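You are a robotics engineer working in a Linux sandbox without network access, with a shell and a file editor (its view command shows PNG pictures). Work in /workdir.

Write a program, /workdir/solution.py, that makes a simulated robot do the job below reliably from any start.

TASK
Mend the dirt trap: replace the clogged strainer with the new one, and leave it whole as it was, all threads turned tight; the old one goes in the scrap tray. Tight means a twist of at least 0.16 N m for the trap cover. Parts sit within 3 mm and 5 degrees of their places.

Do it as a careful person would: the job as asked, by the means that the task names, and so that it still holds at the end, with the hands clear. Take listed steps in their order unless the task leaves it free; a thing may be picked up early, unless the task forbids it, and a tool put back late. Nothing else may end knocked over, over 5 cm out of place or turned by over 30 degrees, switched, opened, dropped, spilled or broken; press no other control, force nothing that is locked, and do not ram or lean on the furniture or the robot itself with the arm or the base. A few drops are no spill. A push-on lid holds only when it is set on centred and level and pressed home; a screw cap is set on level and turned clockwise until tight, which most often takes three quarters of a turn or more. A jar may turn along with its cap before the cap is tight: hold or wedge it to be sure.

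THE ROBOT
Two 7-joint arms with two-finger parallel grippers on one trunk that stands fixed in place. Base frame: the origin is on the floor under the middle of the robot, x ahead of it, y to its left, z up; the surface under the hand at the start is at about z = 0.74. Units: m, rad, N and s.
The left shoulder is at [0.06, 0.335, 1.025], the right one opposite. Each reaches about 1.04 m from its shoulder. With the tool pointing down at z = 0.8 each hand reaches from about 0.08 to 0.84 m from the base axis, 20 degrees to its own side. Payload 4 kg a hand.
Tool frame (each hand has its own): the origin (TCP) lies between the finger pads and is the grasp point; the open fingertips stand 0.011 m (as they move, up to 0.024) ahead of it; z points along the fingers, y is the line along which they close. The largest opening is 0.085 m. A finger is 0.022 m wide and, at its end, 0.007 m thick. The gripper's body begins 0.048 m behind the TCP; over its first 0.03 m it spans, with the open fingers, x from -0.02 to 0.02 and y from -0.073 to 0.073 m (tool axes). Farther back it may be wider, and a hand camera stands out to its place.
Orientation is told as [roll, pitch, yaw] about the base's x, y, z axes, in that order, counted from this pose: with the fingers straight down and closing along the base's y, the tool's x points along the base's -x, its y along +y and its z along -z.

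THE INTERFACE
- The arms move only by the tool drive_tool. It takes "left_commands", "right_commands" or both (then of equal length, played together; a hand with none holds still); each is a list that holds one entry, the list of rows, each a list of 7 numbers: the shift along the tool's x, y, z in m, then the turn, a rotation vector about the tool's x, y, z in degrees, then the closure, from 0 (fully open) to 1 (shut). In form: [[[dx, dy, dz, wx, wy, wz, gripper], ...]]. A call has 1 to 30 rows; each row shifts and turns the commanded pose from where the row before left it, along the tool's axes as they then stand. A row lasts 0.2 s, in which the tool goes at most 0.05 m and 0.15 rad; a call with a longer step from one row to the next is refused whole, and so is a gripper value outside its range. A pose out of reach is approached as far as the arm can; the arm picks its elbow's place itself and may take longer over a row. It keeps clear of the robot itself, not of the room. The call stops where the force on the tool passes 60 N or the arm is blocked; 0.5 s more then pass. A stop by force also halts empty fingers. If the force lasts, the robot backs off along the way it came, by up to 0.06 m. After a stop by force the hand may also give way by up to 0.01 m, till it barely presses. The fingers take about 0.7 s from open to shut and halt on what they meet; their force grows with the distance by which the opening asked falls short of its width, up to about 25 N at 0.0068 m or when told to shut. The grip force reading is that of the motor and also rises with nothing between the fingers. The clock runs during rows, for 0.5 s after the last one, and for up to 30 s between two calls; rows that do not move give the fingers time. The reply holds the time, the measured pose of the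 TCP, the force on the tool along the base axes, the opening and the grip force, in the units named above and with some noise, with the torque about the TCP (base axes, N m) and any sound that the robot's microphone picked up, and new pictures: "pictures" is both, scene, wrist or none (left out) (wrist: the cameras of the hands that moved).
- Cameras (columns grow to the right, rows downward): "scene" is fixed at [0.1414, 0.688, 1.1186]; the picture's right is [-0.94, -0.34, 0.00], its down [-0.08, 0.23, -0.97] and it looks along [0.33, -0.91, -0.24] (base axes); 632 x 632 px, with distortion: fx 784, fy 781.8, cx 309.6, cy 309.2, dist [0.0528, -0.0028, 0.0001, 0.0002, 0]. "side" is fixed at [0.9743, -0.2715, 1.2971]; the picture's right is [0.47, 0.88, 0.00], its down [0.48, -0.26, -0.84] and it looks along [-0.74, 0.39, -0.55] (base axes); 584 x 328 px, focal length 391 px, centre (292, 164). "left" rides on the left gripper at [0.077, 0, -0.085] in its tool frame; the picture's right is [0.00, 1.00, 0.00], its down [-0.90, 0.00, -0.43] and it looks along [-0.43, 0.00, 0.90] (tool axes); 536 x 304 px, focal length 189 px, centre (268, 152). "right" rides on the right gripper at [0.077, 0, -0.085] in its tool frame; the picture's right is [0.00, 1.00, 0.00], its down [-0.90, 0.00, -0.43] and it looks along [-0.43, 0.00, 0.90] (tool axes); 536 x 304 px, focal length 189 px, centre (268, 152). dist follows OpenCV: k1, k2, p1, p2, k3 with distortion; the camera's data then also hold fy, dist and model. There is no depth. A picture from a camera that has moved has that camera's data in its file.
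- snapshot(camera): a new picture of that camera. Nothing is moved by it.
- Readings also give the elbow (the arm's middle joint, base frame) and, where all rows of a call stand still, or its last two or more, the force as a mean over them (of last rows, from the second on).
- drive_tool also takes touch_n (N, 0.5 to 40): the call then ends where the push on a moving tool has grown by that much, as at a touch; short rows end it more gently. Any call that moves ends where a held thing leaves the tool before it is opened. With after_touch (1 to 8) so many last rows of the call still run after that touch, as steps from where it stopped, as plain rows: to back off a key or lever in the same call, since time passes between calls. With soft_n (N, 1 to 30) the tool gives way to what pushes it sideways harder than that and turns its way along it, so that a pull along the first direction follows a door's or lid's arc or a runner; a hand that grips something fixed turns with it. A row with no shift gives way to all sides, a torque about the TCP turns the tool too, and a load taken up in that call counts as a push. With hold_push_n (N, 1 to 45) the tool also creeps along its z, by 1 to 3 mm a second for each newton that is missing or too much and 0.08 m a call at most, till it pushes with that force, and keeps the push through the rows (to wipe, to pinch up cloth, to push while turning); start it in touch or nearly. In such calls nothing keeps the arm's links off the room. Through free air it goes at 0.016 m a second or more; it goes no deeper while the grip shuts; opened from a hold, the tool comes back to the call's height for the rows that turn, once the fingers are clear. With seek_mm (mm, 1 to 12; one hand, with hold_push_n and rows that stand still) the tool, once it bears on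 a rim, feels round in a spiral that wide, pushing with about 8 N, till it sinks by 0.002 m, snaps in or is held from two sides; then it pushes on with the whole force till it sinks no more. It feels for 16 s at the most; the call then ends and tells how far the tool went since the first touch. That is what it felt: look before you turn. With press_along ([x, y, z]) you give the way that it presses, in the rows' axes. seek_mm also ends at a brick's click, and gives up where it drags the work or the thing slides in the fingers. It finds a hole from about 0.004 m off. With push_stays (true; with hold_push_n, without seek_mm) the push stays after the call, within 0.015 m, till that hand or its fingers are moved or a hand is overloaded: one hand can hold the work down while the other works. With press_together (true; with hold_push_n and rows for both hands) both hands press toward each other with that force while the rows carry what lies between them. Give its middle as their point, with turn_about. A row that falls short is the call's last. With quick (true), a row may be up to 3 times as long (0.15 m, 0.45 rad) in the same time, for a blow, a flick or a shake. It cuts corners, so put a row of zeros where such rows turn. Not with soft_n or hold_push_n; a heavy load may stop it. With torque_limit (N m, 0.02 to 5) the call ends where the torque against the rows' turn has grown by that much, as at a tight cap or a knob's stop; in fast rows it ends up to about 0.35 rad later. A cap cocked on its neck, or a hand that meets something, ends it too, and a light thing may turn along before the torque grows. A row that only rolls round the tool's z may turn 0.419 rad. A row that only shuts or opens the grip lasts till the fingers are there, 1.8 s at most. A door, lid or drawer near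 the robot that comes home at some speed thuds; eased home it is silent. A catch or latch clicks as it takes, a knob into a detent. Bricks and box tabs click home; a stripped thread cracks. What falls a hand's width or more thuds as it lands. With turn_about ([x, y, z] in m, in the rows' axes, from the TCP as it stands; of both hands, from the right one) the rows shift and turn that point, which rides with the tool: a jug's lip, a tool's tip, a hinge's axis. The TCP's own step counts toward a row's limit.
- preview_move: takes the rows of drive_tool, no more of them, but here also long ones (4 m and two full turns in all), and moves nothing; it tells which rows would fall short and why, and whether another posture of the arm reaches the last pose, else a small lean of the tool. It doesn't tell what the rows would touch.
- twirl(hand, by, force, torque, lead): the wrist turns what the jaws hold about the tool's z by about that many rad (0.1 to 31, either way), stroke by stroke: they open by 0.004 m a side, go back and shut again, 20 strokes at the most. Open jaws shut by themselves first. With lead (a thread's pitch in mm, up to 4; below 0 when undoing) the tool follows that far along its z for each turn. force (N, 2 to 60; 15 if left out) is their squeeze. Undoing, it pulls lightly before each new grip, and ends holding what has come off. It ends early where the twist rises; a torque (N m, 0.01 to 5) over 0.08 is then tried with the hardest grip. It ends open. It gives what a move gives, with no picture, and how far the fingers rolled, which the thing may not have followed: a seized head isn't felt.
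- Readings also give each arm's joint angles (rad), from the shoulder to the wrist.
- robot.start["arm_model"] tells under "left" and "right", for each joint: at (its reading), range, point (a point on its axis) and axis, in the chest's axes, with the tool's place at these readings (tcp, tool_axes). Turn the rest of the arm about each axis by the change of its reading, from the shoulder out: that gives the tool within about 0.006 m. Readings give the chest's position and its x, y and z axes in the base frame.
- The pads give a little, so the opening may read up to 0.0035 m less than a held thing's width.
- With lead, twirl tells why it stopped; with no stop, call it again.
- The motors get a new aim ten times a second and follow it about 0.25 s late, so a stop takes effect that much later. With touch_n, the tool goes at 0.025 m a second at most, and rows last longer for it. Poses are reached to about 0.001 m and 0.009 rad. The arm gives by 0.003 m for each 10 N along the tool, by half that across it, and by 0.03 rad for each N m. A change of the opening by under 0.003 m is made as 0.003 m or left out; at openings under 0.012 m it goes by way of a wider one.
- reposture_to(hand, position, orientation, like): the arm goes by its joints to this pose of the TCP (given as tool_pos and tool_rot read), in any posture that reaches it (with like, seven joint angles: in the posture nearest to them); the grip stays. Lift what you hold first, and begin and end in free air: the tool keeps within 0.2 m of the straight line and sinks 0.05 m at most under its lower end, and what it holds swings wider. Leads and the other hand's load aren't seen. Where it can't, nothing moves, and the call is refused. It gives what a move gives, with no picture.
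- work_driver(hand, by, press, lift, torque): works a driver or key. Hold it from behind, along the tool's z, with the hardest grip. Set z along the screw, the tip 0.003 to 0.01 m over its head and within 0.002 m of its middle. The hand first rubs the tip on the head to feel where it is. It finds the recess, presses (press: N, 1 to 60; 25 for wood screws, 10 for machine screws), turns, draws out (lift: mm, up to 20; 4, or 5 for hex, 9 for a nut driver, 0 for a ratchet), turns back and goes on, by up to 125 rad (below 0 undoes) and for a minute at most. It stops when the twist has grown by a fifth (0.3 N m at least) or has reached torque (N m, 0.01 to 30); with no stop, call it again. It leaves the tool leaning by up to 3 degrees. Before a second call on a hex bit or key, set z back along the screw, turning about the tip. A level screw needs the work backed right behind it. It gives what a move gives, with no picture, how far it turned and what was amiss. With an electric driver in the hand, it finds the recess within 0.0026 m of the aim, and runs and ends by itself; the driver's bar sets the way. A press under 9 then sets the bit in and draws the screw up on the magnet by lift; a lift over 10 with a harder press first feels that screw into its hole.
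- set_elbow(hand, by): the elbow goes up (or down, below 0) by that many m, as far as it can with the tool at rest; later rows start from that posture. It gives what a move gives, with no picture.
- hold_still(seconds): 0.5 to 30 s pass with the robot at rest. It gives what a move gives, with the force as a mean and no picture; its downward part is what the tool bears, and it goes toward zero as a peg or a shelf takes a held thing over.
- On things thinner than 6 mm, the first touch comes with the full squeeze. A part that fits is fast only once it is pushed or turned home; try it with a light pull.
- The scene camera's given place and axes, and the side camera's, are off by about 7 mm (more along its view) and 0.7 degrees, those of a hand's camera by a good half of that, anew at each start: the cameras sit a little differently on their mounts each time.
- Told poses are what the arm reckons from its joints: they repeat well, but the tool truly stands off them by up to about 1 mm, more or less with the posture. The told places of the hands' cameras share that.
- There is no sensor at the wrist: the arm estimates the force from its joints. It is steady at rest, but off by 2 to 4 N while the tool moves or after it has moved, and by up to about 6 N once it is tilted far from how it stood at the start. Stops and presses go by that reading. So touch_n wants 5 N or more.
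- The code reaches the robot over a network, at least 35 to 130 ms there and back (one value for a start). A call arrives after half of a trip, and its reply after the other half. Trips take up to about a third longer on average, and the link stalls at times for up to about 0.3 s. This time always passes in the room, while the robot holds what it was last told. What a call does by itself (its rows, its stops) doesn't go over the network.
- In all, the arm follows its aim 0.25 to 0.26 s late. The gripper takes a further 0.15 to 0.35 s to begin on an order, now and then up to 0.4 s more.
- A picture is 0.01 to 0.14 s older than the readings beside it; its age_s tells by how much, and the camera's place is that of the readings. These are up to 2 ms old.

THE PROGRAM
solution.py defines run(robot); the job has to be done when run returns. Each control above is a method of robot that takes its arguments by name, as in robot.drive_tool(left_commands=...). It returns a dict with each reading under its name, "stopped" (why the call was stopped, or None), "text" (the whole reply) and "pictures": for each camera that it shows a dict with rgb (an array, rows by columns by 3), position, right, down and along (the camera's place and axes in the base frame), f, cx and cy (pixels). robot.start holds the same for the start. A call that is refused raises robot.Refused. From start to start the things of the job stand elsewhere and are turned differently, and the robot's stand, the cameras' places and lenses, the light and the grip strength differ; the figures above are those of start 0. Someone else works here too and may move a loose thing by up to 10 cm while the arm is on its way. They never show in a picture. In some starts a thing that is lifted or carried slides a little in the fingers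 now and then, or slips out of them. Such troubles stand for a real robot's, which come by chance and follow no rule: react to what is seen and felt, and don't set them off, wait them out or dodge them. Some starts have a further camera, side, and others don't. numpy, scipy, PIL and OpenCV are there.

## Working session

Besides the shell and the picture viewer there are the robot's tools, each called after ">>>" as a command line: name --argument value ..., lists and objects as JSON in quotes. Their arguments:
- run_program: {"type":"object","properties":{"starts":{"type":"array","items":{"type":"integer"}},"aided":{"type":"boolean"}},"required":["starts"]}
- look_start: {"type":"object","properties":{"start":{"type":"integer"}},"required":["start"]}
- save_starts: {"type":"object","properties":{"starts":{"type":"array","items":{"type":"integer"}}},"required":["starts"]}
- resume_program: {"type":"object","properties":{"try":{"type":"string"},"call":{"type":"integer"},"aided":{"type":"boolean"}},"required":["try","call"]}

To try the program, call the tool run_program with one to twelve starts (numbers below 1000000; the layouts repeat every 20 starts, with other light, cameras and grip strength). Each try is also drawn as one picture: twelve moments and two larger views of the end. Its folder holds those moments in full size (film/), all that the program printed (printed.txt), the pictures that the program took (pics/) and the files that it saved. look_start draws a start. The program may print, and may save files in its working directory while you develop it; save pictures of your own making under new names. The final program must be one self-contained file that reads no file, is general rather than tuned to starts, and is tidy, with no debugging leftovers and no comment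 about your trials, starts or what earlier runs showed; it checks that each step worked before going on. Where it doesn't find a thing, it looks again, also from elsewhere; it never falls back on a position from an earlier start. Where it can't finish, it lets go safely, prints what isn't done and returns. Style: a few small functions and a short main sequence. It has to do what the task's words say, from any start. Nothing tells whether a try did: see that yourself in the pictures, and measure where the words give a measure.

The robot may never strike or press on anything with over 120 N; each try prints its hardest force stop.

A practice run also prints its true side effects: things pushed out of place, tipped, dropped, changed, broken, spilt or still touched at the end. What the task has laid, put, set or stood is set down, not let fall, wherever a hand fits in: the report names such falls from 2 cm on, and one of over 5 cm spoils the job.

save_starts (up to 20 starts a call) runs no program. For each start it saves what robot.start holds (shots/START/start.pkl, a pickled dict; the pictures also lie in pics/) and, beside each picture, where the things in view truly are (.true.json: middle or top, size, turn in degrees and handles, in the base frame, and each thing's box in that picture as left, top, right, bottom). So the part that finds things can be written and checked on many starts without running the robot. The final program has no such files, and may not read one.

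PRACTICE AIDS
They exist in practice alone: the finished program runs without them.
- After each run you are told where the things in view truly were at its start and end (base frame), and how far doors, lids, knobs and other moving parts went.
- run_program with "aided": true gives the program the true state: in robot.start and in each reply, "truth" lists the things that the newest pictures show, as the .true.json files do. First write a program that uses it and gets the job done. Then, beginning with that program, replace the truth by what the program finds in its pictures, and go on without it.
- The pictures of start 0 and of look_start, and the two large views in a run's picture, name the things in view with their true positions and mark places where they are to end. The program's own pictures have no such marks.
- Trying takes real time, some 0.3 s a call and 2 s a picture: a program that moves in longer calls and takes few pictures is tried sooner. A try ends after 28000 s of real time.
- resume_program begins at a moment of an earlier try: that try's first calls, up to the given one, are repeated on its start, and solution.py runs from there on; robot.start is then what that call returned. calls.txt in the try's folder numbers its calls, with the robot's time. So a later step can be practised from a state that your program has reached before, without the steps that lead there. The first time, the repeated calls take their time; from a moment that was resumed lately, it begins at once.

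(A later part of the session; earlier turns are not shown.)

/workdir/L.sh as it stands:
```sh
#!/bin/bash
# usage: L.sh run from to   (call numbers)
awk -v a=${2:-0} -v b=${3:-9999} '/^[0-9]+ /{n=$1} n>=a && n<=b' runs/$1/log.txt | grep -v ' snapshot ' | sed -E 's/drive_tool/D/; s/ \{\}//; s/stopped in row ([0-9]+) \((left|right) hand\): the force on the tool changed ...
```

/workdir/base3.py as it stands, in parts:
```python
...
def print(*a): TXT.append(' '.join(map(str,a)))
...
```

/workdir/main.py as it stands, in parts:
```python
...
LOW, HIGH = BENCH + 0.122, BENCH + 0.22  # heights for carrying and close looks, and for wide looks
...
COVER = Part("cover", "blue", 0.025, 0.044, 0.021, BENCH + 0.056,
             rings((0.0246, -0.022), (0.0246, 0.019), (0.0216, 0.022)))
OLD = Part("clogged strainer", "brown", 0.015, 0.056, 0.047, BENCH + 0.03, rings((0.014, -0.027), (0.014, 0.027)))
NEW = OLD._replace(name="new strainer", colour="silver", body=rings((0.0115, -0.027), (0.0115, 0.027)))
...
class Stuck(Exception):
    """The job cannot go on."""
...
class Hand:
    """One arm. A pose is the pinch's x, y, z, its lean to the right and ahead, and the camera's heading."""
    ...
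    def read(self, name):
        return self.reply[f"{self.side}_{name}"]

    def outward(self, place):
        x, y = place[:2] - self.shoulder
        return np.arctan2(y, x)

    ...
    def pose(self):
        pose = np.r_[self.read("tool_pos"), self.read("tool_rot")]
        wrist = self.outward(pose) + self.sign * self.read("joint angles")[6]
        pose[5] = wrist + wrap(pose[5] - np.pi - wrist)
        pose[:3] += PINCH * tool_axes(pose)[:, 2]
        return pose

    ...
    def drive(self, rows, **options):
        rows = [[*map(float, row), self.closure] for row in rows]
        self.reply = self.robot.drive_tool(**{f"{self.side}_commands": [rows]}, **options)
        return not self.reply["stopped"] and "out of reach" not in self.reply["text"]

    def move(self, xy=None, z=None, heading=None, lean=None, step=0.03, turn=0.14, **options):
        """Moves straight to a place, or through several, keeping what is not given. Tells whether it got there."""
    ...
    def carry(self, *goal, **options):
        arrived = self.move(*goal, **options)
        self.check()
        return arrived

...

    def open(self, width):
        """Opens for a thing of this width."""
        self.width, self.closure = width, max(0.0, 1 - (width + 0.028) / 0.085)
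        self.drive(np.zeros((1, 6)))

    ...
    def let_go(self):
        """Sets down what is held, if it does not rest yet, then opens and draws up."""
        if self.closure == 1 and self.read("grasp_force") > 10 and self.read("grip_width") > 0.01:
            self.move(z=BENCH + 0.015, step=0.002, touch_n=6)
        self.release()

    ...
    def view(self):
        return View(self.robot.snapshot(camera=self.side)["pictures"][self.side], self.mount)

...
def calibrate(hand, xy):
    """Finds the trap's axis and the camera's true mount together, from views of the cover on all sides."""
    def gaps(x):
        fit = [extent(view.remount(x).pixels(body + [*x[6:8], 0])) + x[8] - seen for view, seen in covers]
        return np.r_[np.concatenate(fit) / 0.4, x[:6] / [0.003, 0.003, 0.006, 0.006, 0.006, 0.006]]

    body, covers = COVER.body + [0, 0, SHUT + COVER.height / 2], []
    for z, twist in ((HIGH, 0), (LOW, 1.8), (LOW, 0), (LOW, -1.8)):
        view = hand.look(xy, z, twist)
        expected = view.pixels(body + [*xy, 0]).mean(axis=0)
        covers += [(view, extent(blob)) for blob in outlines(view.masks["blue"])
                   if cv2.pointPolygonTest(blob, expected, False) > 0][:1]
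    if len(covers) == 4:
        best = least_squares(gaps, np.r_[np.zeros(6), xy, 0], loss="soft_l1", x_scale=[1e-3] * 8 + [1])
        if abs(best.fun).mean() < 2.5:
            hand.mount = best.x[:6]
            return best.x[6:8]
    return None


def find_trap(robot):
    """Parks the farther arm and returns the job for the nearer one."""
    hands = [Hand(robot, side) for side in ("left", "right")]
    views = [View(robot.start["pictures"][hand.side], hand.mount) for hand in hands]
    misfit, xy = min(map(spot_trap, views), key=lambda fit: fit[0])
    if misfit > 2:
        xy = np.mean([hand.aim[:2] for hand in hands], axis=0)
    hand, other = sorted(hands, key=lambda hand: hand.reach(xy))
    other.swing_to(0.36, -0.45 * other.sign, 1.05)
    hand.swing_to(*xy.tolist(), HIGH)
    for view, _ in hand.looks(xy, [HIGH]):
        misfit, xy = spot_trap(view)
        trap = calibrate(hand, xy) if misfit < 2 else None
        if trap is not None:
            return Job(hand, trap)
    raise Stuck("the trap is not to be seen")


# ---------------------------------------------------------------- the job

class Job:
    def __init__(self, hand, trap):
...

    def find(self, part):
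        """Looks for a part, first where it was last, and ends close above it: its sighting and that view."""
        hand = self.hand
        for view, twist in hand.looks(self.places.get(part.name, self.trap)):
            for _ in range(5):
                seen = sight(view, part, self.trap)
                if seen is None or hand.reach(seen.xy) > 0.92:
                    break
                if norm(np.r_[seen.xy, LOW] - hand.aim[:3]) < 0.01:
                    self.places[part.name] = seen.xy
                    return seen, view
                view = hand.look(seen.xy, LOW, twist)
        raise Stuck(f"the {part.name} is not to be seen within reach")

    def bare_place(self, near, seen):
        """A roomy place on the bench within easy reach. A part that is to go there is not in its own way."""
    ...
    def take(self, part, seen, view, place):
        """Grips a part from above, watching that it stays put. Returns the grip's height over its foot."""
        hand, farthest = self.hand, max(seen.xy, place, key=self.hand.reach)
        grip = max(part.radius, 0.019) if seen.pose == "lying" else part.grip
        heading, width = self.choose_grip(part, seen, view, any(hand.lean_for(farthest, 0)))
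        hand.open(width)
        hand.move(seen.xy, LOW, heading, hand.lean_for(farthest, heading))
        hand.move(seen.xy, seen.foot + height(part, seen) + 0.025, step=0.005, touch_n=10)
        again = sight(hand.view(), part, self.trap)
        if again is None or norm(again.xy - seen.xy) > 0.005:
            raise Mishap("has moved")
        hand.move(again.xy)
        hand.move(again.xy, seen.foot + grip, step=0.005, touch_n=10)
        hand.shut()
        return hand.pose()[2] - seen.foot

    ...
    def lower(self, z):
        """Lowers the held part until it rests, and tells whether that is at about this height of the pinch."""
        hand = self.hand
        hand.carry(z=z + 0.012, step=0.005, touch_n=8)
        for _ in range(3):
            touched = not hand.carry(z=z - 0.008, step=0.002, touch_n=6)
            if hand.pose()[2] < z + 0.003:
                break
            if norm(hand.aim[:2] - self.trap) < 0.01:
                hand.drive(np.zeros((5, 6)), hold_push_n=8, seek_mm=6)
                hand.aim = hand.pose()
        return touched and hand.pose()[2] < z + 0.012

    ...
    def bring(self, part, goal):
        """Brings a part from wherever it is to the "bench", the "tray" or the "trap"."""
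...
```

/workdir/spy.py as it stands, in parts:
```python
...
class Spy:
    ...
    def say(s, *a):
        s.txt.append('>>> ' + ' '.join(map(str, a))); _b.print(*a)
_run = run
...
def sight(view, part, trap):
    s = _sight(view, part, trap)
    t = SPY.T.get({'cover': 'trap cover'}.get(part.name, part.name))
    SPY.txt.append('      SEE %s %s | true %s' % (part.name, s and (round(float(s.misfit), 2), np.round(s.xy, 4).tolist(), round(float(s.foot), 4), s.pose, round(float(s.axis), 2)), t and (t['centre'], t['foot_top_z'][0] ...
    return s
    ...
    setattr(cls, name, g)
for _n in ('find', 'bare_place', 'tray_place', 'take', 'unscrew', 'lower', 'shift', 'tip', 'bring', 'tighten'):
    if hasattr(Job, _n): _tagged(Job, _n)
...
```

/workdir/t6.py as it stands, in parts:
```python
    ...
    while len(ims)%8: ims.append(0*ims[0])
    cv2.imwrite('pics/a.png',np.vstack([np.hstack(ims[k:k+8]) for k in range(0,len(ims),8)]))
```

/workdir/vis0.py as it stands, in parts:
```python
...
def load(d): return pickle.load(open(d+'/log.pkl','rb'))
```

```bash
cd /workdir && ./L.sh 020_start5 13 22 | sed -E 's/ q\[[^]]*\]//' ; echo ...; ./L.sh 020_start5 63 170 | sed -E 's/ q\[[^]]*\]//; s/ \[[-0-9., ]*\] F/ F/'
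```

```text
13  D t32.0 l [0.421, 0.0104, 0.8734] [0.007, -0.002, 2.414] F[-0.3, 0.1, 0.5] w0.0851/0.0
      SEE cover (0.42, [0.4213, 0.0108], 0.7906, 'fitted', 0.0) | true ([0.42, 0.01, 0.812], 0.79, 0)
## bare_place [[0.4212, 0.0106], '.']
15  D t33.5 l [0.4215, 0.0105, 0.9716] [0.0, -0.002, 2.411] F[0.2, 0.3, -0.4] w0.0851/0.1
## shift ['cover', '.', [0.3599, -0.122], 0.74]
17  D t34.9 l [0.3905, -0.0558, 0.9707] [-0.002, -0.004, 2.278] F[-0.5, -0.8, -1.3] w0.0851/0.0
## unscrew ['.']
19  D t36.2 l [0.3905, -0.0557, 0.9708] [0.0, -0.002, 2.279] F[-0.3, -0.5, -0.8] w0.0785/0.1
20  D t38.8 l [0.422, 0.0102, 0.8727] [0.0, -0.004, 1.011] F[-2.1, 0.5, 1.4] w0.0785/0.0
21  D t40.6 l [0.4214, 0.0106, 0.8226] [0.0, -0.004, 1.008] F[-1.5, 0.3, 0.6] w0.0785/0.1
22  D t42.5 l [0.4202, 0.011, 0.8229] [0.0, 0.002, 1.007] F[-2.7, 0.8, 0.5] w0.05/25.2
...
63  D t111.2 l [0.4212, 0.01, 0.8274] F[-0.5, 1.3, -1.3] w0.0779/0.0
64  D t113.1 l [0.4202, 0.0105, 0.8278] F[-3.9, 0.3, 0.2] w0.0497/26.3
65  D t115.9 l [0.4202, 0.01, 0.8283] F[-4.0, 1.2, 2.3] w0.0497/26.0
66  D t116.7 l [0.4206, 0.01, 0.8313] F[-3.3, 0.6, -1.2] w0.0497/25.5
67  D t117.9 l [0.4213, 0.0101, 0.8731] F[-0.3, 1.6, -0.7] w0.0497/25.4
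68  D t120.3 l [0.3592, -0.122, 0.8127] F[-0.8, 0.6, -0.3] w0.0497/25.6
## lower [0.761]
69  D {'touch_n': 8} t122.1 l [0.3595, -0.1221, 0.7845] F[-0.2, 1.7, 0.4] w0.0497/25.6
70  D {'touch_n': 6} t124.8 l [0.3598, -0.1226, 0.7723] F[-1.1, -0.7, -1.4] w0.0497/26.0
      TOUCH row 11
71  D t126.2 l [0.3598, -0.1226, 0.7724] F[-0.9, -0.8, -1.7] w0.0779/0.0
72  D t128.2 l [0.3601, -0.1225, 0.874] F[-0.1, 1.3, 0.0] w0.0779/0.0
## find ['cover']
73  D t131.2 l [0.3598, -0.1228, 0.8732] F[0.9, -0.3, -0.9] w0.0779/0.1
      SEE cover (0.25, [0.3614, -0.1227], 0.74, 'standing', 0.0) | true ([0.36, -0.123, 0.762], 0.74, 0)
## bring ['clogged strainer', 'tray']
## find ['clogged strainer']
75  D t133.0 l [0.4211, 0.011, 0.8726] F[-1.5, 0.3, -0.4] w0.0779/0.0
      SEE clogged strainer (0.41, [0.4212, 0.0106], 0.7698, 'fitted', 0.0) | true ([0.42, 0.01, 0.798], 0.77, 0)
## tray_place [[0.4212, 0.0106]]
77  D t134.8 l [0.4216, 0.0106, 0.9714] F[-1.4, 0.1, -0.2] w0.0779/0.0
## tray_place [[0.3368, 0.1436]]
79  D t136.7 l [0.3363, 0.1444, 0.9714] F[-1.4, 0.4, -0.4] w0.0779/0.1
## shift ['clogged strainer', '.', [0.3382, 0.14], 0.744]
81  D t138.0 l [0.3794, 0.074, 0.9703] F[0.7, -0.7, 1.7] w0.0779/0.0
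## take ['clogged strainer', '.', '.', [0.3382, 0.14]]
83  D t139.3 l [0.3794, 0.0744, 0.9703] F[0.5, -0.3, 1.9] w0.058/0.1
84  D t140.9 l [0.4218, 0.0108, 0.8725] F[1.1, 1.7, -0.4] w0.058/0.1
85  D {'touch_n': 10} t142.2 l [0.4211, 0.0107, 0.8616] F[1.0, -0.5, 0.4] w0.058/0.0
      SEE clogged strainer (0.31, [0.4211, 0.0105], 0.7708, 'fitted', 0.0) | true ([0.42, 0.01, 0.798], 0.77, 0)
87  D t143.1 l [0.4211, 0.0106, 0.8621] F[1.1, -0.3, 0.7] w0.058/0.0
88  D {'touch_n': 10} t145.2 l [0.4207, 0.0102, 0.8272] F[-0.1, -0.5, -1.7] w0.058/0.1
89  D t146.9 l [0.4208, 0.0101, 0.8273] F[-0.1, -0.4, -1.7] w0.0292/25.7
90  D t148.3 l [0.4209, 0.0103, 0.8732] F[-0.1, 0.7, -1.4] w0.0292/25.8
91  D t150.5 l [0.3374, 0.1397, 0.8724] F[-0.3, 0.2, -0.8] w0.0292/25.5
## lower [0.7905]
92  D {'touch_n': 8} t153.5 l [0.337, 0.1401, 0.8123] F[-0.5, 0.1, -0.6] w0.0292/25.4
93  D {'touch_n': 6} t155.4 l [0.3372, 0.1396, 0.805] F[-1.9, 0.4, 1.1] w0.0292/26.2
      TOUCH row 7
94  D {'touch_n': 6} t156.6 l [0.3373, 0.1394, 0.805] F[-1.4, -0.6, 0.7] w0.0292/25.5
      TOUCH row 3
95  D {'touch_n': 6} t157.8 l [0.3372, 0.1394, 0.805] F[-1.2, -0.7, 0.4] w0.0292/26.0
      TOUCH row 3
96  D t159.2 l [0.3372, 0.1394, 0.805] F[-0.9, -0.7, -0.2] w0.0583/0.1
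97  D t160.8 l [0.3367, 0.1399, 0.8735] F[-1.8, 1.3, 0.3] w0.0583/0.0
## find ['clogged strainer']
98  D t161.6 l [0.337, 0.1392, 0.873] F[-0.1, 0.1, 0.8] w0.0583/0.2
      SEE clogged strainer (0.43, [0.3362, 0.1411], 0.74, 'standing', 0.0) | true ([0.337, 0.14, 0.772], 0.744, 0)
## bring ['new strainer', 'trap']
## find ['new strainer']
100  D t163.6 l [0.4204, 0.0112, 0.8724] F[-0.6, 0.5, -1.0] w0.0583/0.0
      SEE new strainer (0.36, [0.2781, -0.0408], 0.74, 'standing', 0.0) | true ([0.28, -0.041, 0.768], 0.74, 0)
102  D t165.7 l [0.2769, -0.0406, 0.8725] F[0.2, 1.2, 0.1] w0.0583/0.2
      SEE new strainer (0.48, [0.281, -0.0404], 0.74, 'standing', 0.0) | true ([0.28, -0.041, 0.768], 0.74, 0)
## shift ['new strainer', '.', [0.4212, 0.0106], 0.77]
104  D t167.6 l [0.3518, -0.0145, 0.9704] F[-0.5, 0.4, -0.1] w0.0583/0.0
## take ['new strainer', '.', '.', [0.4212, 0.0106]]
106  D t168.6 l [0.3517, -0.0143, 0.9703] F[-0.4, -0.4, -0.1] w0.0583/0.0
107  D t170.3 l [0.2808, -0.0404, 0.8733] F[-1.7, 0.6, 0.7] w0.0583/0.0
108  D {'touch_n': 10} t172.8 l [0.2809, -0.0401, 0.8317] F[-0.4, -0.1, -1.7] w0.0583/0.1
      SEE new strainer (0.42, [0.2806, -0.0402], 0.74, 'standing', 0.0) | true ([0.28, -0.041, 0.768], 0.74, 0)
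110  D t173.8 l [0.2807, -0.0401, 0.8316] F[-0.6, 0.0, -1.7] w0.0583/0.1
111  D {'touch_n': 10} t175.8 l [0.2805, -0.0406, 0.7974] F[0.0, -0.9, 0.8] w0.0583/0.0
112  D t177.1 l [0.2803, -0.0401, 0.7984] F[0.0, -0.3, 1.1] w0.0295/25.9
113  D t178.3 l [0.28, -0.0405, 0.8454] F[-1.1, 0.1, -0.6] w0.0295/25.6
114  D t180.8 l [0.4209, 0.0104, 0.8729] F[-0.2, -0.8, -1.7] w0.0295/25.5
## lower [0.8174]
115  D {'touch_n': 8} t182.7 l [0.4207, 0.0107, 0.8401] F[0.0, 0.5, 1.8] w0.0295/25.9
116  D {'touch_n': 6} t185.3 l [0.4208, 0.0106, 0.8281] F[-1.6, -0.1, 1.4] w0.0295/26.0
      TOUCH row 10
117  D t186.5 l [0.4208, 0.0106, 0.828] F[-1.7, -0.5, 1.3] w0.058/0.0
118  D t187.7 l [0.4208, 0.0107, 0.8734] F[-1.6, -0.3, -1.4] w0.058/0.2
## find ['new strainer']
119  D t188.9 l [0.4208, 0.0102, 0.8727] F[-0.8, 0.6, 0.0] w0.0576/0.1
      SEE new strainer (0.35, [0.4216, 0.0111], 0.7693, 'fitted', 0.0) | true ([0.421, 0.01, 0.798], 0.77, 0)
## bring ['cover', 'trap']
## find ['cover']
121  D t190.8 l [0.3617, -0.1223, 0.8725] F[0.2, -0.3, -1.7] w0.0576/0.0
      SEE cover (0.27, [0.3615, -0.1228], 0.74, 'standing', 0.0) | true ([0.36, -0.123, 0.762], 0.74, 0)
## shift ['cover', '.', [0.4212, 0.0106], 0.796]
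123  D t192.6 l [0.391, -0.0564, 0.9717] F[-0.5, -0.1, -0.2] w0.0576/0.1
## take ['cover', '.', '.', [0.4212, 0.0106]]
125  D t194.0 l [0.3913, -0.0556, 0.9711] F[-0.3, 0.3, -0.6] w0.0788/0.1
126  D t195.6 l [0.3616, -0.123, 0.8717] F[-1.1, 1.2, -0.3] w0.0788/0.1
127  D {'touch_n': 10} t198.4 l [0.3621, -0.1221, 0.8192] F[-0.7, -0.3, -1.0] w0.0788/0.0
      SEE cover (0.24, [0.3614, -0.1226], 0.74, 'standing', 0.0) | true ([0.36, -0.123, 0.762], 0.74, 0)
129  D t199.3 l [0.3621, -0.1224, 0.8198] F[-0.9, -0.4, -1.1] w0.0788/0.0
130  D {'touch_n': 10} t202.0 l [0.3617, -0.1228, 0.771] F[-1.1, -0.1, 0.3] w0.0788/0.0
131  D t203.9 l [0.3616, -0.1227, 0.7711] F[-1.3, 0.0, 0.1] w0.0488/26.2
132  D t205.1 l [0.3619, -0.1219, 0.8131] F[-0.8, -0.9, -1.9] w0.0488/25.9
133  D t207.5 l [0.4206, 0.0111, 0.8728] F[-1.6, 0.5, -0.2] w0.0488/26.2
## lower [0.8161]
134  D {'touch_n': 8} t209.6 l [0.4212, 0.011, 0.8386] F[-0.2, 0.0, 0.1] w0.0488/25.0
135  D {'touch_n': 6} t211.3 l [0.4207, 0.0094, 0.8336] F[-2.7, -2.5, 0.5] w0.0488/25.2
      TOUCH row 6
136  D {'hold_push_n': 8, 'seek_mm': 6} t228.5 l [0.4205, 0.0094, 0.8332] F[-6.0, -8.9, 8.3] w0.0488/25.2
      the left tool went since the first touch: [-0.0001, 0.0, -0.0004]
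137  D {'touch_n': 6} t229.8 l [0.4205, 0.0093, 0.8332] F[-0.9, -0.6, 0.4] w0.0488/25.1
      TOUCH row 3
138  D {'hold_push_n': 8, 'seek_mm': 6} t247.0 l [0.4205, 0.0096, 0.8329] F[-9.7, -11.3, 5.7] w0.0488/25.4
      the left tool went since the first touch: [0.0, 0.0001, -0.0003]
139  D {'touch_n': 6} t248.2 l [0.4205, 0.0096, 0.8329] F[-1.9, -0.2, 0.0] w0.0488/25.2
      TOUCH row 3
140  D {'hold_push_n': 8, 'seek_mm': 6} t265.4 l [0.4204, 0.0096, 0.8325] F[7.6, -10.3, 6.1] w0.0488/24.8
      the left tool went since the first touch: [-0.0001, 0.0001, -0.0004]
141  D t267.2 l [0.4204, 0.0096, 0.8326] F[1.0, 0.6, 0.8] w0.0779/0.1
142  D t268.4 l [0.4159, 0.0162, 0.8669] F[0.1, 0.9, -0.7] w0.0779/0.1
## find ['cover']
143  D t269.8 l [0.4181, 0.0134, 0.8692] F[-0.9, -0.3, -0.9] w0.0779/0.0
      SEE cover (0.49, [0.4212, 0.0106], 0.7956, 'fitted', 0.0) | true ([0.42, 0.01, 0.818], 0.796, 0)
## tighten []
## find ['cover']
145  D t270.7 l [0.4201, 0.0127, 0.871] F[0.3, -0.3, -2.0] w0.0779/0.1
      SEE cover (0.49, [0.4211, 0.0106], 0.7958, 'fitted', 0.0) | true ([0.42, 0.01, 0.818], 0.796, 0)
147  D t272.5 l [0.4202, 0.0119, 0.8258] F[-0.8, 0.9, 0.7] w0.0779/0.0
148  D t273.4 l [0.4205, 0.012, 0.8268] F[-1.8, 0.1, 0.1] w0.0779/0.0
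149  twirl {'by': 25, 'force': 30, 'lead': 2.0, 'torque': 0.25} t342.2 l [0.4198, 0.0107, 0.8239] F[-1.4, 0.0, 0.1] w0.0733/0.0
      fingers rolled: 16.232 | strokes: 6
150  D t343.4 l [0.4198, 0.0108, 0.8238] F[-0.5, -0.4, -1.0] w0.0785/0.0
151  D t344.9 l [0.4194, 0.0115, 0.8725] F[1.1, -0.5, 0.4] w0.0785/0.1
## find ['cover']
152  D t350.9 l [0.4215, 0.011, 0.8731] F[-0.2, -0.8, -1.3] w0.0785/0.0
      SEE cover (0.47, [0.4211, 0.0106], 0.7905, 'fitted', 0.0) | true ([0.42, 0.01, 0.813], 0.791, 0)
154  D t352.9 l [0.4205, 0.0108, 0.8227] F[-1.2, 0.4, -0.7] w0.0785/0.0
155  D t353.7 l [0.4218, 0.0108, 0.8228] F[-1.9, 0.1, -0.9] w0.0785/0.1
156  twirl {'by': 25, 'force': 30, 'lead': 2.0, 'torque': 0.25} t371.3 l [0.4199, 0.0103, 0.8219] F[-1.5, 1.5, -0.3] w0.0733/0.0
      fingers rolled: 2.129 | strokes: 3 | stopped: the twist at the wrist rose to the torque asked for
157  D t372.5 l [0.4199, 0.0103, 0.8219] F[-1.4, 1.2, -0.2] w0.0785/0.1
158  D t373.9 l [0.4196, 0.0098, 0.8733] F[-0.6, 0.4, -1.2] w0.0785/0.0
## find ['cover']
159  D t376.5 l [0.4206, 0.0104, 0.8732] F[-1.6, -0.1, -0.2] w0.0785/0.1
      SEE cover (0.44, [0.4212, 0.0107], 0.7897, 'fitted', 0.0) | true ([0.42, 0.01, 0.812], 0.79, 0)
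>>> The dirt trap is mended.
161  D t377.4 l [0.4208, 0.0106, 0.873] F[-1.5, 0.0, 0.0] w0.0785/0.2
162  D t378.3 l [0.4208, 0.0106, 0.873] F[-1.5, 0.1, -0.3] w0.0785/0.1
163  D t379.6 l [0.4206, 0.0099, 0.9709] F[-0.7, 0.8, 0.5] w0.0785/0.0
```

```bash
cd /workdir && python - <<'EOF'
s=open('main.py').read()
s=s.replace('''        for _ in range(3):
            touched = not hand.carry(z=z - 0.008, step=0.002, touch_n=6)
            if hand.pose()[2] < z + 0.003:
                break
            if norm(hand.aim[:2] - self.trap) < 0.01:
''','''        for attempt in range(3):
            touched = not hand.carry(z=z - 0.008, step=0.002, touch_n=6)
            if hand.pose()[2] < z + 0.003:
                break
            if attempt == 1 and norm(hand.aim[:2] - self.trap) < 0.01:
''')
open('main.py','w').write(s)
EOF
cat > stress.py <<'EOF'

import random as _rnd
DROP = dict(armed=False)
_drive = Hand.drive
def _d(self, rows, **options):
    rows = list(rows)
    level = sum(np.hypot(r[0], r[1]) for r in rows)
    if DROP['armed'] and self.closure == 1 and not options and level > 0.05 and len(rows) > 3:
        DROP['armed'] = False
        k = _rnd.randrange(len(rows)) if DROP.get('where') is None else DROP['where'](len(rows))
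        R = [[*map(float, r), 1.0 if i < k else 0.3] for i, r in enumerate(rows[:k + 3])]
        R = R + [[0.0] * 6 + [0.3]] * (k + 4 - len(R))
        self.reply = self.robot.drive_tool(**{f"{self.side}_commands": [R]})
        self.reply['text'] += ' left the tool'; self.reply['stopped'] = 'x'
        DROP['at'] = self.pose()[:3]
        return False
    return _drive(self, rows, **options)
Hand.drive = _d
_find = Job.find
def _f(self, part):
    try: r = _find(self, part)
    except Stuck: r = None
    t = SPY.T.get({'cover': 'trap cover'}.get(part.name, part.name))
    if 'at' in DROP:
        at = DROP.pop('at')
        print('DROP #%d %s from r%.3f z%.3f -> went %.3f, r%.3f z%.3f tilt %s; seen %s' % (SPY.n, part.name[:3], norm(at[:2] - self.trap), at[2], norm(t['centre'][:2] - at[:2]), norm(t['centre'][:2] - self.trap), t['centre'][2], t['tilt'], r and r[0].pose))
    if r is None: raise Stuck('%s not found %s' % (part.name, t['centre']))
    return r
Job.find = _f
def run(robot):
    job = find_trap(robot)
    plan = [(COVER, 'bench', 1), (OLD, 'tray', 1)] + [(NEW, 'trap', 1), (NEW, 'bench', 0)] * 2 + [(NEW, 'trap', 1)] + [(COVER, 'trap', 1), (COVER, 'bench', 1), (COVER, 'trap', 1)]
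    for part, goal, drop in plan:
        DROP['armed'] = bool(drop)
        DROP['where'] = (lambda n: _rnd.randrange(max(0, n - 6), n - 1)) if goal == 'trap' else (lambda n: _rnd.randrange(0, 3))
        n = SPY.n
        try: job.bring(part, goal)
        except Stuck as e:
            print('STUCK', e, SPY.n); job.hand.let_go()
            if part is OLD and norm(SPY.T['clogged strainer']['centre'][:2] - job.trap) < 0.03: return
        if SPY.n - n > 60: print('   long', part.name, goal, n, SPY.n)
EOF
sed -i "s/s.txt.append('>>> ' + ' '.join(map(str, a))); _b.print(\*a)/s.txt.append('>>> ' + ' '.join(map(str, a)))\n        if not str(a[0]).startswith('Trying') or 'DROP' not in globals(): _b.print(*a)/" spy.py; cat main.py stress.py spy.py > solution.py; python -c "import solution"
```

```text
(no output)
```

>>> run_program --starts '[3,4,6,9]' --aided true

```text
start 3: the program ran to its end; ended at 1033 s after 874 calls; force stops 0; side effects: none; picture: runs/021_start3/film.png
truly, at the start (base frame, m): new strainer middle [0.389, -0.03, 0.768], turned -1.0 degrees; trap cover middle [0.52, -0.09, 0.812], turned -180.0 degrees; trap scrap top [0.675, -0.05, 0.744], turned -180.0 degrees; scrap tray middle [0.675, -0.05, 0.754], turned -180.0 degrees
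truly, at the end (base frame, m): new strainer middle [0.408, 0.009, 0.755], turned 20.0 degrees; trap cover middle [0.706, -0.139, 0.762], turned -11.0 degrees; clogged strainer middle [0.675, -0.049, 0.772], turned 179.0 degrees; trap scrap top [0.675, -0.049, 0.744], turned -180.0 degrees; scrap tray middle [0.675, -0.049, 0.754], turned -180.0 degrees; dial lid middle [0.92, -0.15, 0.746], turned -180.0 degrees; head ring middle [1.01, -0.13, 0.771], turned -180.0 degrees; seal ring middle [1.015, -0.01, 0.752], turned -180.0 degrees
DROP #74 cov from r0.046 z0.862 -> went 0.229, r0.275 z0.762 tilt 0; seen standing
   long cover bench 12 74
DROP #97 clo from r0.045 z0.862 -> went 0.045, r0.001 z0.798 tilt 0; seen fitted
DROP #139 new from r0.072 z0.862 -> went 0.085, r0.151 z0.755 tilt 90; seen lying
STUCK the new strainer did not get to its place 269
   long new strainer trap 118 271
STUCK the new strainer did not get to its place 417
   long new strainer trap 273 419
STUCK the new strainer did not get to its place 565
   long new strainer trap 421 567
DROP #594 cov from r0.069 z0.862 -> went 0.153, r0.192 z0.762 tilt 180; seen upturned
STUCK the cover did not get to its place 724
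   long cover trap 567 726
STUCK the cover did not get to its place 872
   long cover trap 728 874

start 4: the program ran to its end; ended at 945 s after 792 calls; force stops 0; side effects: trap strainer on the floor; trap clogged on the floor; trap cover on the floor; picture: runs/021_start4/film.png
truly, at the start (base frame, m): new strainer middle [0.708, -0.052, 0.768], turned 20.0 degrees; trap cover middle [0.573, -0.05, 0.812], turned -135.0 degrees; trap scrap top [0.654, 0.088, 0.744], turned -135.0 degrees; scrap tray middle [0.654, 0.088, 0.754], turned -135.0 degrees
truly, at the end (base frame, m): 
DROP #74 cov from r0.086 z0.843 -> went 0.021, r0.102 z0.765 tilt 90; seen lying
   long cover bench 12 74
DROP #120 clo from r0.091 z0.862 -> went 0.704, r0.793 z0.028 tilt 0; seen None
STUCK clogged strainer not found [1.073, 0.566, 0.028] 120
DROP #145 new from r0.045 z0.862 -> went 0.042, r0.072 z0.755 tilt 90; seen lying
STUCK the new strainer did not get to its place 279
   long new strainer trap 122 281
STUCK the new strainer did not get to its place 435
   long new strainer trap 283 437
STUCK the new strainer did not get to its place 583
   long new strainer trap 439 585
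DROP #610 cov from r0.128 z0.815 -> went 0.054, r0.153 z0.765 tilt 90; seen lying
   long cover trap 585 710
DROP #757 cov from r0.093 z0.862 -> went 0.357, r0.325 z0.042 tilt 125; seen None
STUCK cover not found [0.258, -0.132, 0.042] 757
STUCK cover not found [0.258, -0.132, 0.042] 790

start 6: the program ran to its end; ended at 208 s after 139 calls; force stops 0; side effects: none; picture: runs/021_start6/film.png
truly, at the start (base frame, m): new strainer middle [0.549, 0.092, 0.768], turned 32.0 degrees; trap cover middle [0.52, 0.01, 0.812], turned -180.0 degrees; trap scrap top [0.675, 0.05, 0.744], turned -180.0 degrees; scrap tray middle [0.675, 0.05, 0.754], turned -180.0 degrees
truly, at the end (base frame, m): new strainer middle [0.549, 0.092, 0.768], turned 32.0 degrees; trap cover middle [0.338, -0.304, 0.765], turned 164.0 degrees; clogged strainer middle [0.515, 0.019, 0.82], turned 171.0 degrees; trap scrap top [0.675, 0.05, 0.744], turned -180.0 degrees; scrap tray middle [0.675, 0.05, 0.754], turned -180.0 degrees
DROP #83 cov from r0.086 z0.857 -> went 0.278, r0.364 z0.765 tilt 90; seen lying
   long cover bench 12 83
DROP #137 clo from r0.046 z0.861 -> went 0.050, r0.009 z0.820 tilt 31; seen None
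STUCK clogged strainer not found [0.515, 0.019, 0.82] 137

start 9: the program ran to its end; ended at 142 s after 97 calls; force stops 0; side effects: none; picture: runs/021_start9/film.png
truly, at the start (base frame, m): new strainer middle [0.274, 0.109, 0.768], turned 145.0 degrees; trap cover middle [0.42, 0.06, 0.812], turned -180.0 degrees; trap scrap top [0.404, 0.188, 0.744], turned -132.0 degrees; scrap tray middle [0.404, 0.188, 0.754], turned -132.0 degrees
truly, at the end (base frame, m): 
DROP #74 cov from r0.065 z0.862 -> went 0.065, r0.001 z0.864 tilt 0; seen upturned
   long cover bench 12 74
3f tilt %s; seen %s' % (SPY.n, part.name[:3], norm(at[:2] - self.trap), at[2], norm(t['centre'][:2] - at[:2]), norm(t['centre'][:2] - self.trap), t['centre'][2], t['tilt'], r and r[0].pose))
                                                                                                                                                   ~^^^^^^^^^^
TypeError: 'NoneType' object is not subscriptable
```

```bash
cd /workdir && ./L.sh 021_start3 137 200 | grep -v '^[0-9]* *D' | cut -c1-170; ./L.sh 021_start3 594 640 | grep -v '^[0-9]* *D' | cut -c1-170; echo; ./L.sh 021_start9 64 97 | sed -E 's/ q\[[^]]*\]//' | head -30
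```

```text
      SEE new strainer (0.7, [0.4054, 0.0073], 0.74, 'lying', 1.92) | true ([0.408, 0.009, 0.755], 0.735, 90)
      SEE new strainer (0.56, [0.4074, 0.005], 0.74, 'lying', 1.97) | true ([0.408, 0.009, 0.755], 0.735, 90)
>>> DROP #139 new from r0.072 z0.862 -> went 0.085, r0.151 z0.755 tilt 90; seen lying
## tip ['new strainer', '.']
## bare_place [[0.4074, 0.005], '.']
## shift ['new strainer', '.', [0.4198, 0.0412], 0.74, 0.4114]
## take ['new strainer', '.', '.', [0.4198, 0.0412]]
      SEE new strainer (0.66, [0.4119, 0.0009], 0.74, 'lying', 1.92) | true ([0.408, 0.009, 0.755], 0.735, 90)
>>> Trying again: the new strainer has moved.
## find ['new strainer']
      SEE new strainer (0.54, [0.4081, 0.0053], 0.74, 'lying', 1.94) | true ([0.408, 0.009, 0.755], 0.735, 90)
## tip ['new strainer', '.']
## bare_place [[0.4081, 0.0053], '.']
## shift ['new strainer', '.', [0.4203, 0.0411], 0.74, 0.4373]
## take ['new strainer', '.', '.', [0.4203, 0.0411]]
      SEE new strainer (0.7, [0.4116, 0.0005], 0.74, 'lying', 1.93) | true ([0.408, 0.009, 0.755], 0.735, 90)
>>> Trying again: the new strainer has moved.
## find ['new strainer']
      SEE new strainer (0.49, [0.4075, 0.0052], 0.74, 'lying', -1.17) | true ([0.408, 0.009, 0.755], 0.735, 90)
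## tip ['new strainer', '.']
## bare_place [[0.4075, 0.0052], '.']
## shift ['new strainer', '.', [0.42, 0.044], 0.74, 0.41]
## take ['new strainer', '.', '.', [0.42, 0.044]]
      SEE new strainer (0.59, [0.4116, 0.0013], 0.74, 'lying', 1.93) | true ([0.408, 0.009, 0.755], 0.735, 90)
>>> Trying again: the new strainer has moved.
## find ['new strainer']
      SEE new strainer (0.61, [0.4076, 0.005], 0.74, 'lying', 1.95) | true ([0.408, 0.009, 0.755], 0.735, 90)
## tip ['new strainer', '.']
## bare_place [[0.4076, 0.005], '.']
## shift ['new strainer', '.', [0.4198, 0.0406], 0.74, 0.4304]
## take ['new strainer', '.', '.', [0.4198, 0.0406]]
      SEE new strainer (0.86, [0.4122, 0.0001], 0.74, 'lying', -1.23) | true ([0.408, 0.009, 0.755], 0.735, 90)
>>> Trying again: the new strainer has moved.
## find ['new strainer']
      SEE new strainer (0.63, [0.4074, 0.005], 0.74, 'lying', 1.98) | true ([0.408, 0.009, 0.755], 0.735, 90)
## tip ['new strainer', '.']
## bare_place [[0.4074, 0.005], '.']
## shift ['new strainer', '.', [0.4208, 0.0395], 0.74, 0.3954]
## take ['new strainer', '.', '.', [0.4208, 0.0395]]
      SEE new strainer (0.75, [0.412, 0.0007], 0.74, 'lying', 1.92) | true ([0.408, 0.009, 0.755], 0.735, 90)
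>>> Trying again: the new strainer has moved.
## find ['new strainer']
      SEE new strainer (0.74, [0.408, 0.0047], 0.74, 'lying', 1.96) | true ([0.408, 0.009, 0.755], 0.735, 90)
## tip ['new strainer', '.']
## bare_place [[0.408, 0.0047], '.']
      SEE cover (0.6, [0.7055, -0.14], 0.74, 'upturned', 0.0) | true ([0.706, -0.139, 0.762], 0.74, 180)
>>> DROP #594 cov from r0.069 z0.862 -> went 0.153, r0.192 z0.762 tilt 180; seen upturned
## tip ['cover', '.']
## bare_place [[0.7055, -0.14], '.']
## shift ['cover', '.', [0.6626, -0.2009], 0.74, '.']
## take ['cover', '.', '.', [0.6626, -0.2009]]
      SEE cover None | true ([0.706, -0.139, 0.762], 0.74, 180)
>>> Trying again: the cover has moved.
## find ['cover']
      SEE cover (0.54, [0.7046, -0.1412], 0.74, 'upturned', 0.0) | true ([0.706, -0.139, 0.762], 0.74, 180)
## tip ['cover', '.']
## bare_place [[0.7046, -0.1412], '.']
## shift ['cover', '.', [0.6653, -0.2018], 0.74, '.']
## take ['cover', '.', '.', [0.6653, -0.2018]]
      SEE cover None | true ([0.706, -0.139, 0.762], 0.74, 180)
>>> Trying again: the cover has moved.
## find ['cover']
      SEE cover (0.54, [0.7043, -0.1415], 0.74, 'upturned', 0.0) | true ([0.706, -0.139, 0.762], 0.74, 180)
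## tip ['cover', '.']
## bare_place [[0.7043, -0.1415], '.']
## shift ['cover', '.', [0.6647, -0.2033], 0.74, '.']
## take ['cover', '.', '.', [0.6647, -0.2033]]
      SEE cover None | true ([0.706, -0.139, 0.762], 0.74, 180)
>>> Trying again: the cover has moved.
## find ['cover']
      SEE cover (0.55, [0.7046, -0.1413], 0.74, 'upturned', 0.0) | true ([0.706, -0.139, 0.762], 0.74, 180)
## tip ['cover', '.']
## bare_place [[0.7046, -0.1413], '.']
## shift ['cover', '.', [0.6656, -0.2034], 0.74, '.']
## take ['cover', '.', '.', [0.6656, -0.2034]]
      SEE cover None | true ([0.706, -0.139, 0.762], 0.74, 180)
>>> Trying again: the cover has moved.
## find ['cover']

64  D t106.8 l [0.4192, 0.0582, 0.8274] [-0.003, 0.0, 1.089] F[1.0, 0.3, 2.0] w0.0499/31.4
65  D t109.7 l [0.4195, 0.06, 0.8278] [0.0, 0.001, -2.393] F[2.3, -0.9, 0.8] w0.0499/31.4
66  D t110.5 l [0.4191, 0.06, 0.8306] [-0.002, 0.0, -2.395] F[2.4, -1.2, -1.0] w0.0499/31.5
67  D t111.7 l [0.4178, 0.0591, 0.8734] [-0.002, -0.001, -2.396] F[0.4, 0.0, -1.5] w0.0499/31.6
68  D t114.0 l [0.3912, 0.0002, 0.8731] [-0.002, -0.001, -2.396] F[-0.7, 0.9, 1.1] w0.0601/0.1
>>> Trying again: the cover is not in the fingers.
69  D t115.1 l [0.3908, 0.0002, 0.874] [-0.002, -0.001, -2.396] F[-1.7, 1.2, 1.3] w0.078/0.0
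70  D t115.9 l [0.3908, 0.0002, 0.874] [-0.002, -0.001, -2.396] F[-1.7, 1.2, 1.3] w0.078/0.0
## find ['cover']
71  D t118.6 l [0.3921, 0.0003, 0.8734] [0.0, 0.0, 2.351] F[-1.3, -0.6, -0.1] w0.078/0.0
      SEE cover (0.47, [0.3163, -0.0367], 0.74, 'upturned', 0.0) | true ([0.418, 0.059, 0.864], 0.842, 0)
73  D t119.8 l [0.3164, -0.0367, 0.8739] [-0.002, 0.002, 2.175] F[-0.3, 1.3, 0.1] w0.078/0.1
      SEE cover (0.4, [0.3182, -0.0356], 0.74, 'upturned', 0.0) | true ([0.418, 0.059, 0.864], 0.842, 0)
>>> DROP #74 cov from r0.065 z0.862 -> went 0.065, r0.001 z0.864 tilt 0; seen upturned
>>>    long cover bench 12 74
## bring ['clogged strainer', 'tray']
## find ['clogged strainer']
75  D t121.5 l [0.4188, 0.0585, 0.8726] [0.004, 0.0, 2.484] F[-0.7, 1.0, 0.4] w0.078/0.1
      SEE clogged strainer (0.39, [0.419, 0.0595], 0.7703, 'fitted', 0.0) | true None
## tray_place [[0.4186, 0.0589]]
77  D t123.1 l [0.4182, 0.0588, 0.9716] [0.0, 0.002, 2.483] F[-0.9, -1.2, 0.5] w0.078/0.1
## tray_place [[0.4037, 0.1862]]
79  D t124.8 l [0.4031, 0.1862, 0.9715] [0.007, 0.004, 2.737] F[0.3, 0.5, 1.7] w0.078/0.1
## shift ['clogged strainer', '.', [0.4007, 0.1885], 0.744]
81  D t126.7 l [0.4104, 0.125, 0.9703] [-0.005, -0.004, 2.599] F[-1.2, -0.6, 1.4] w0.078/0.1
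## take ['clogged strainer', '.', '.', [0.4007, 0.1885]]
83  D t128.7 l [0.4097, 0.1236, 0.9704] [-0.005, -0.004, 2.599] F[-0.5, 0.2, 1.2] w0.0581/0.1
84  D t130.1 l [0.4181, 0.0587, 0.8726] [-0.002, -0.002, 2.485] F[-0.3, 0.1, 1.6] w0.0581/0.1
85  D {'touch_n': 10} t131.2 l [0.4189, 0.0598, 0.8617] [0.0, 0.0, 2.485] F[-0.4, 1.1, -0.1] w0.0581/0.1
      SEE clogged strainer (0.29, [0.4189, 0.0594], 0.7702, 'fitted', 0.0) | true None
```

```bash
cd /workdir && cat > pv.py <<'EOF'
# usage: pv.py cols scale run:callnumber ...   (hand pictures by call number)
import sys,pickle,cv2,numpy as np
cols=int(sys.argv[1]); s=float(sys.argv[2]); ims=[]; C={}
for a in sys.argv[3:]:
    d,n=a.split(':')
    if d not in C: C[d]=pickle.load(open('runs/%s/log.pkl'%d,'rb'))
    e=[e for e in C[d] if e['n']>=int(n) and e['cam'] in('left','right')][0]
    im=cv2.resize(e['pic']['rgb'][:,:,::-1],None,fx=s,fy=s,interpolation=cv2.INTER_AREA if s<1 else cv2.INTER_CUBIC).copy(); cv2.putText(im,'%s:%d'%(d,e['n']),(4,14),0,0.45,(0,255,255),1); ims.append(im)
while len(ims)%cols: ims.append(0*ims[0])
cv2.imwrite('pics/a.png',np.vstack([np.hstack(ims[k:k+cols]) for k in range(0,len(ims),cols)]))
EOF
python pv.py 2 1 021_start9:70 021_start9:74 021_start6:104 021_start6:106
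```

```text
(no output)
```

View /workdir/pics/a.png

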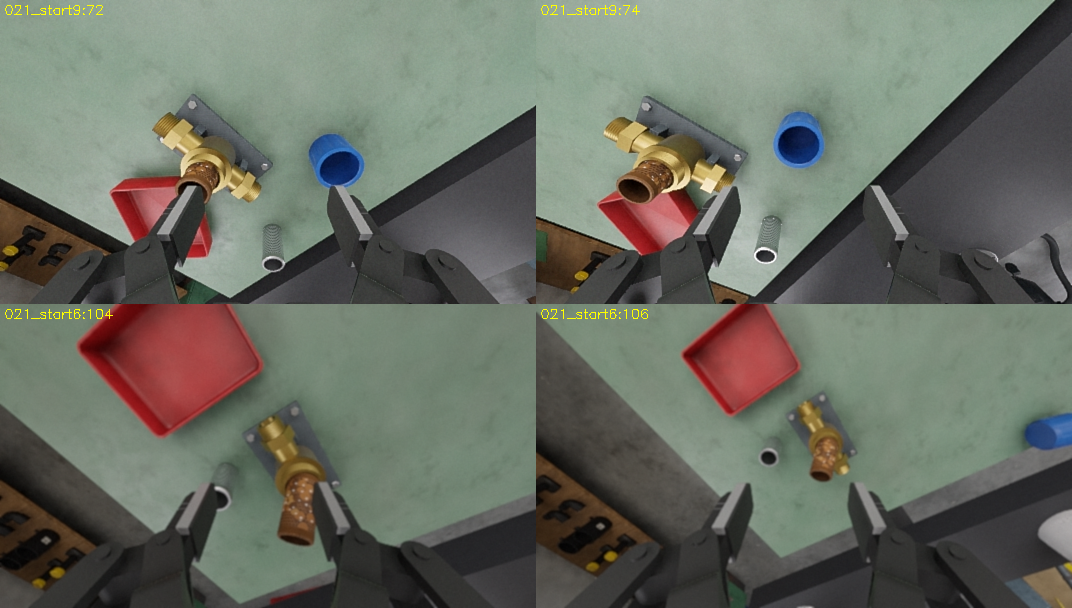

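```bash
cd /workdir && python - <<'EOF'
s=open('main.py').read()
s=s.replace('''        again = sight(hand.view(), part, self.trap)
        if again is None or norm(again.xy - seen.xy) > 0.005:
''','''        again = seen.pose == "standing" and sight(hand.view(), part, self.trap) or seen
        if norm(again.xy - seen.xy) > 0.005:
''')
s=s.replace('''    def open(self, width):
        """Opens for a thing of this width."""
        self.width, self.closure = width, max(0.0, 1 - (width + 0.028) / 0.085)
''','''    def open(self, width, slack=0.028):
        """Opens for a thing of this width."""
        self.width, self.closure = width, max(0.0, 1 - (width + slack) / 0.085)
''')
s=s.replace('''    def find(self, part):
        """Looks for a part, first where it was last, and ends close above it: its sighting and that view."""
''','''    def search(self, part):
        """Looks for a part, first where it was last, and ends close above it: its sighting and that view."""
''')
s=s.replace('''        raise Stuck(f"the {part.name} is not to be seen within reach")

''','''        return None

    def straighten(self, part):
        """Nudges a part that may hang askew in the trap's mouth back to the axis, so that it sinks home."""
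        hand = self.hand
        hand.open(0.085)
        for twist in (1.57, 0.79, 0, -0.79):
            hand.move(self.trap, LOW, hand.outward(self.trap) + twist, (0, 0))
            hand.move(self.trap, part.seat + part.grip + 0.012, step=0.005, touch_n=10)
            hand.open(2 * part.radius, slack=0.003)
            hand.open(0.085)
            hand.move(z=LOW)
        self.places[part.name] = self.trap

    def find(self, part):
        found = self.search(part)
        if not found:
            self.straighten(part)
            found = self.search(part)
        if not found:
            raise Stuck(f"the {part.name} is not to be seen within reach")
        return found

''')
open('main.py','w').write(s)
s=open('stress.py').read()
s=s.replace("""    t = SPY.T.get({'cover': 'trap cover'}.get(part.name, part.name))
""","""    SPY.snapshot(camera='scene') if 'at' in DROP else None
    t = SPY.T.get({'cover': 'trap cover'}.get(part.name, part.name)) or dict(centre=np.zeros(3), tilt=-1)
""")
s=s.replace("if SPY.n - n > 60:","if SPY.n - n > 110:")
open('stress.py','w').write(s)
s=open('spy.py').read()
s=s.replace("('find', ","('search', 'straighten', ")
open('spy.py','w').write(s)
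EOF
cat > e1.py <<'EOF'

def run(robot):
    h = Hand(robot, 'left'); h.closure = 0.0; h.drive(np.zeros((1, 6)))
    job = Job(h, np.array([0.5205, 0.0095]))
    job.straighten(OLD)
    print(job.search(OLD))
EOF
grep -n "trap\b\|tray_place" runs/021_start6/log.txt | head -3; cat main.py e1.py spy.py > solution.py
```

```text
103:## tray_place [[0.5201, 0.011]]
106:## tray_place [[0.6723, 0.0624]]
```

>>> resume_program --try "021_start6" --call 106 --aided true

```text
start 6: the program ran to its end; ended at 196 s after 24 calls; force stops 0; side effects: none; picture: runs/022_start6/film.png
truly, at the start (base frame, m): new strainer middle [0.549, 0.092, 0.768], turned 32.0 degrees; trap cover middle [0.52, 0.01, 0.812], turned -180.0 degrees; trap scrap top [0.675, 0.05, 0.744], turned -180.0 degrees; scrap tray middle [0.675, 0.05, 0.754], turned -180.0 degrees
truly, at the end (base frame, m): new strainer middle [0.549, 0.092, 0.768], turned 32.0 degrees; trap cover middle [0.338, -0.304, 0.765], turned 164.0 degrees; clogged strainer middle [0.52, 0.01, 0.798], turned 156.0 degrees; trap scrap top [0.675, 0.05, 0.744], turned -180.0 degrees; scrap tray middle [0.675, 0.05, 0.754], turned -180.0 degrees
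(Sighting(misfit=np.float64(0.3612878117363106), xy=array([0.5223361, 0.0121301]), foot=np.float64(0.7712857701728442), pose='fitted', axis=0), <<run_path>.View object at 0x7f5619bc8d70>)
```

```bash
cd /workdir && sed -i "s/(NEW, 'bench', 0)\] \* 2/(NEW, 'bench', 0)] * 1/" stress.py && cat main.py stress.py spy.py > solution.py
```

```text
(no output)
```

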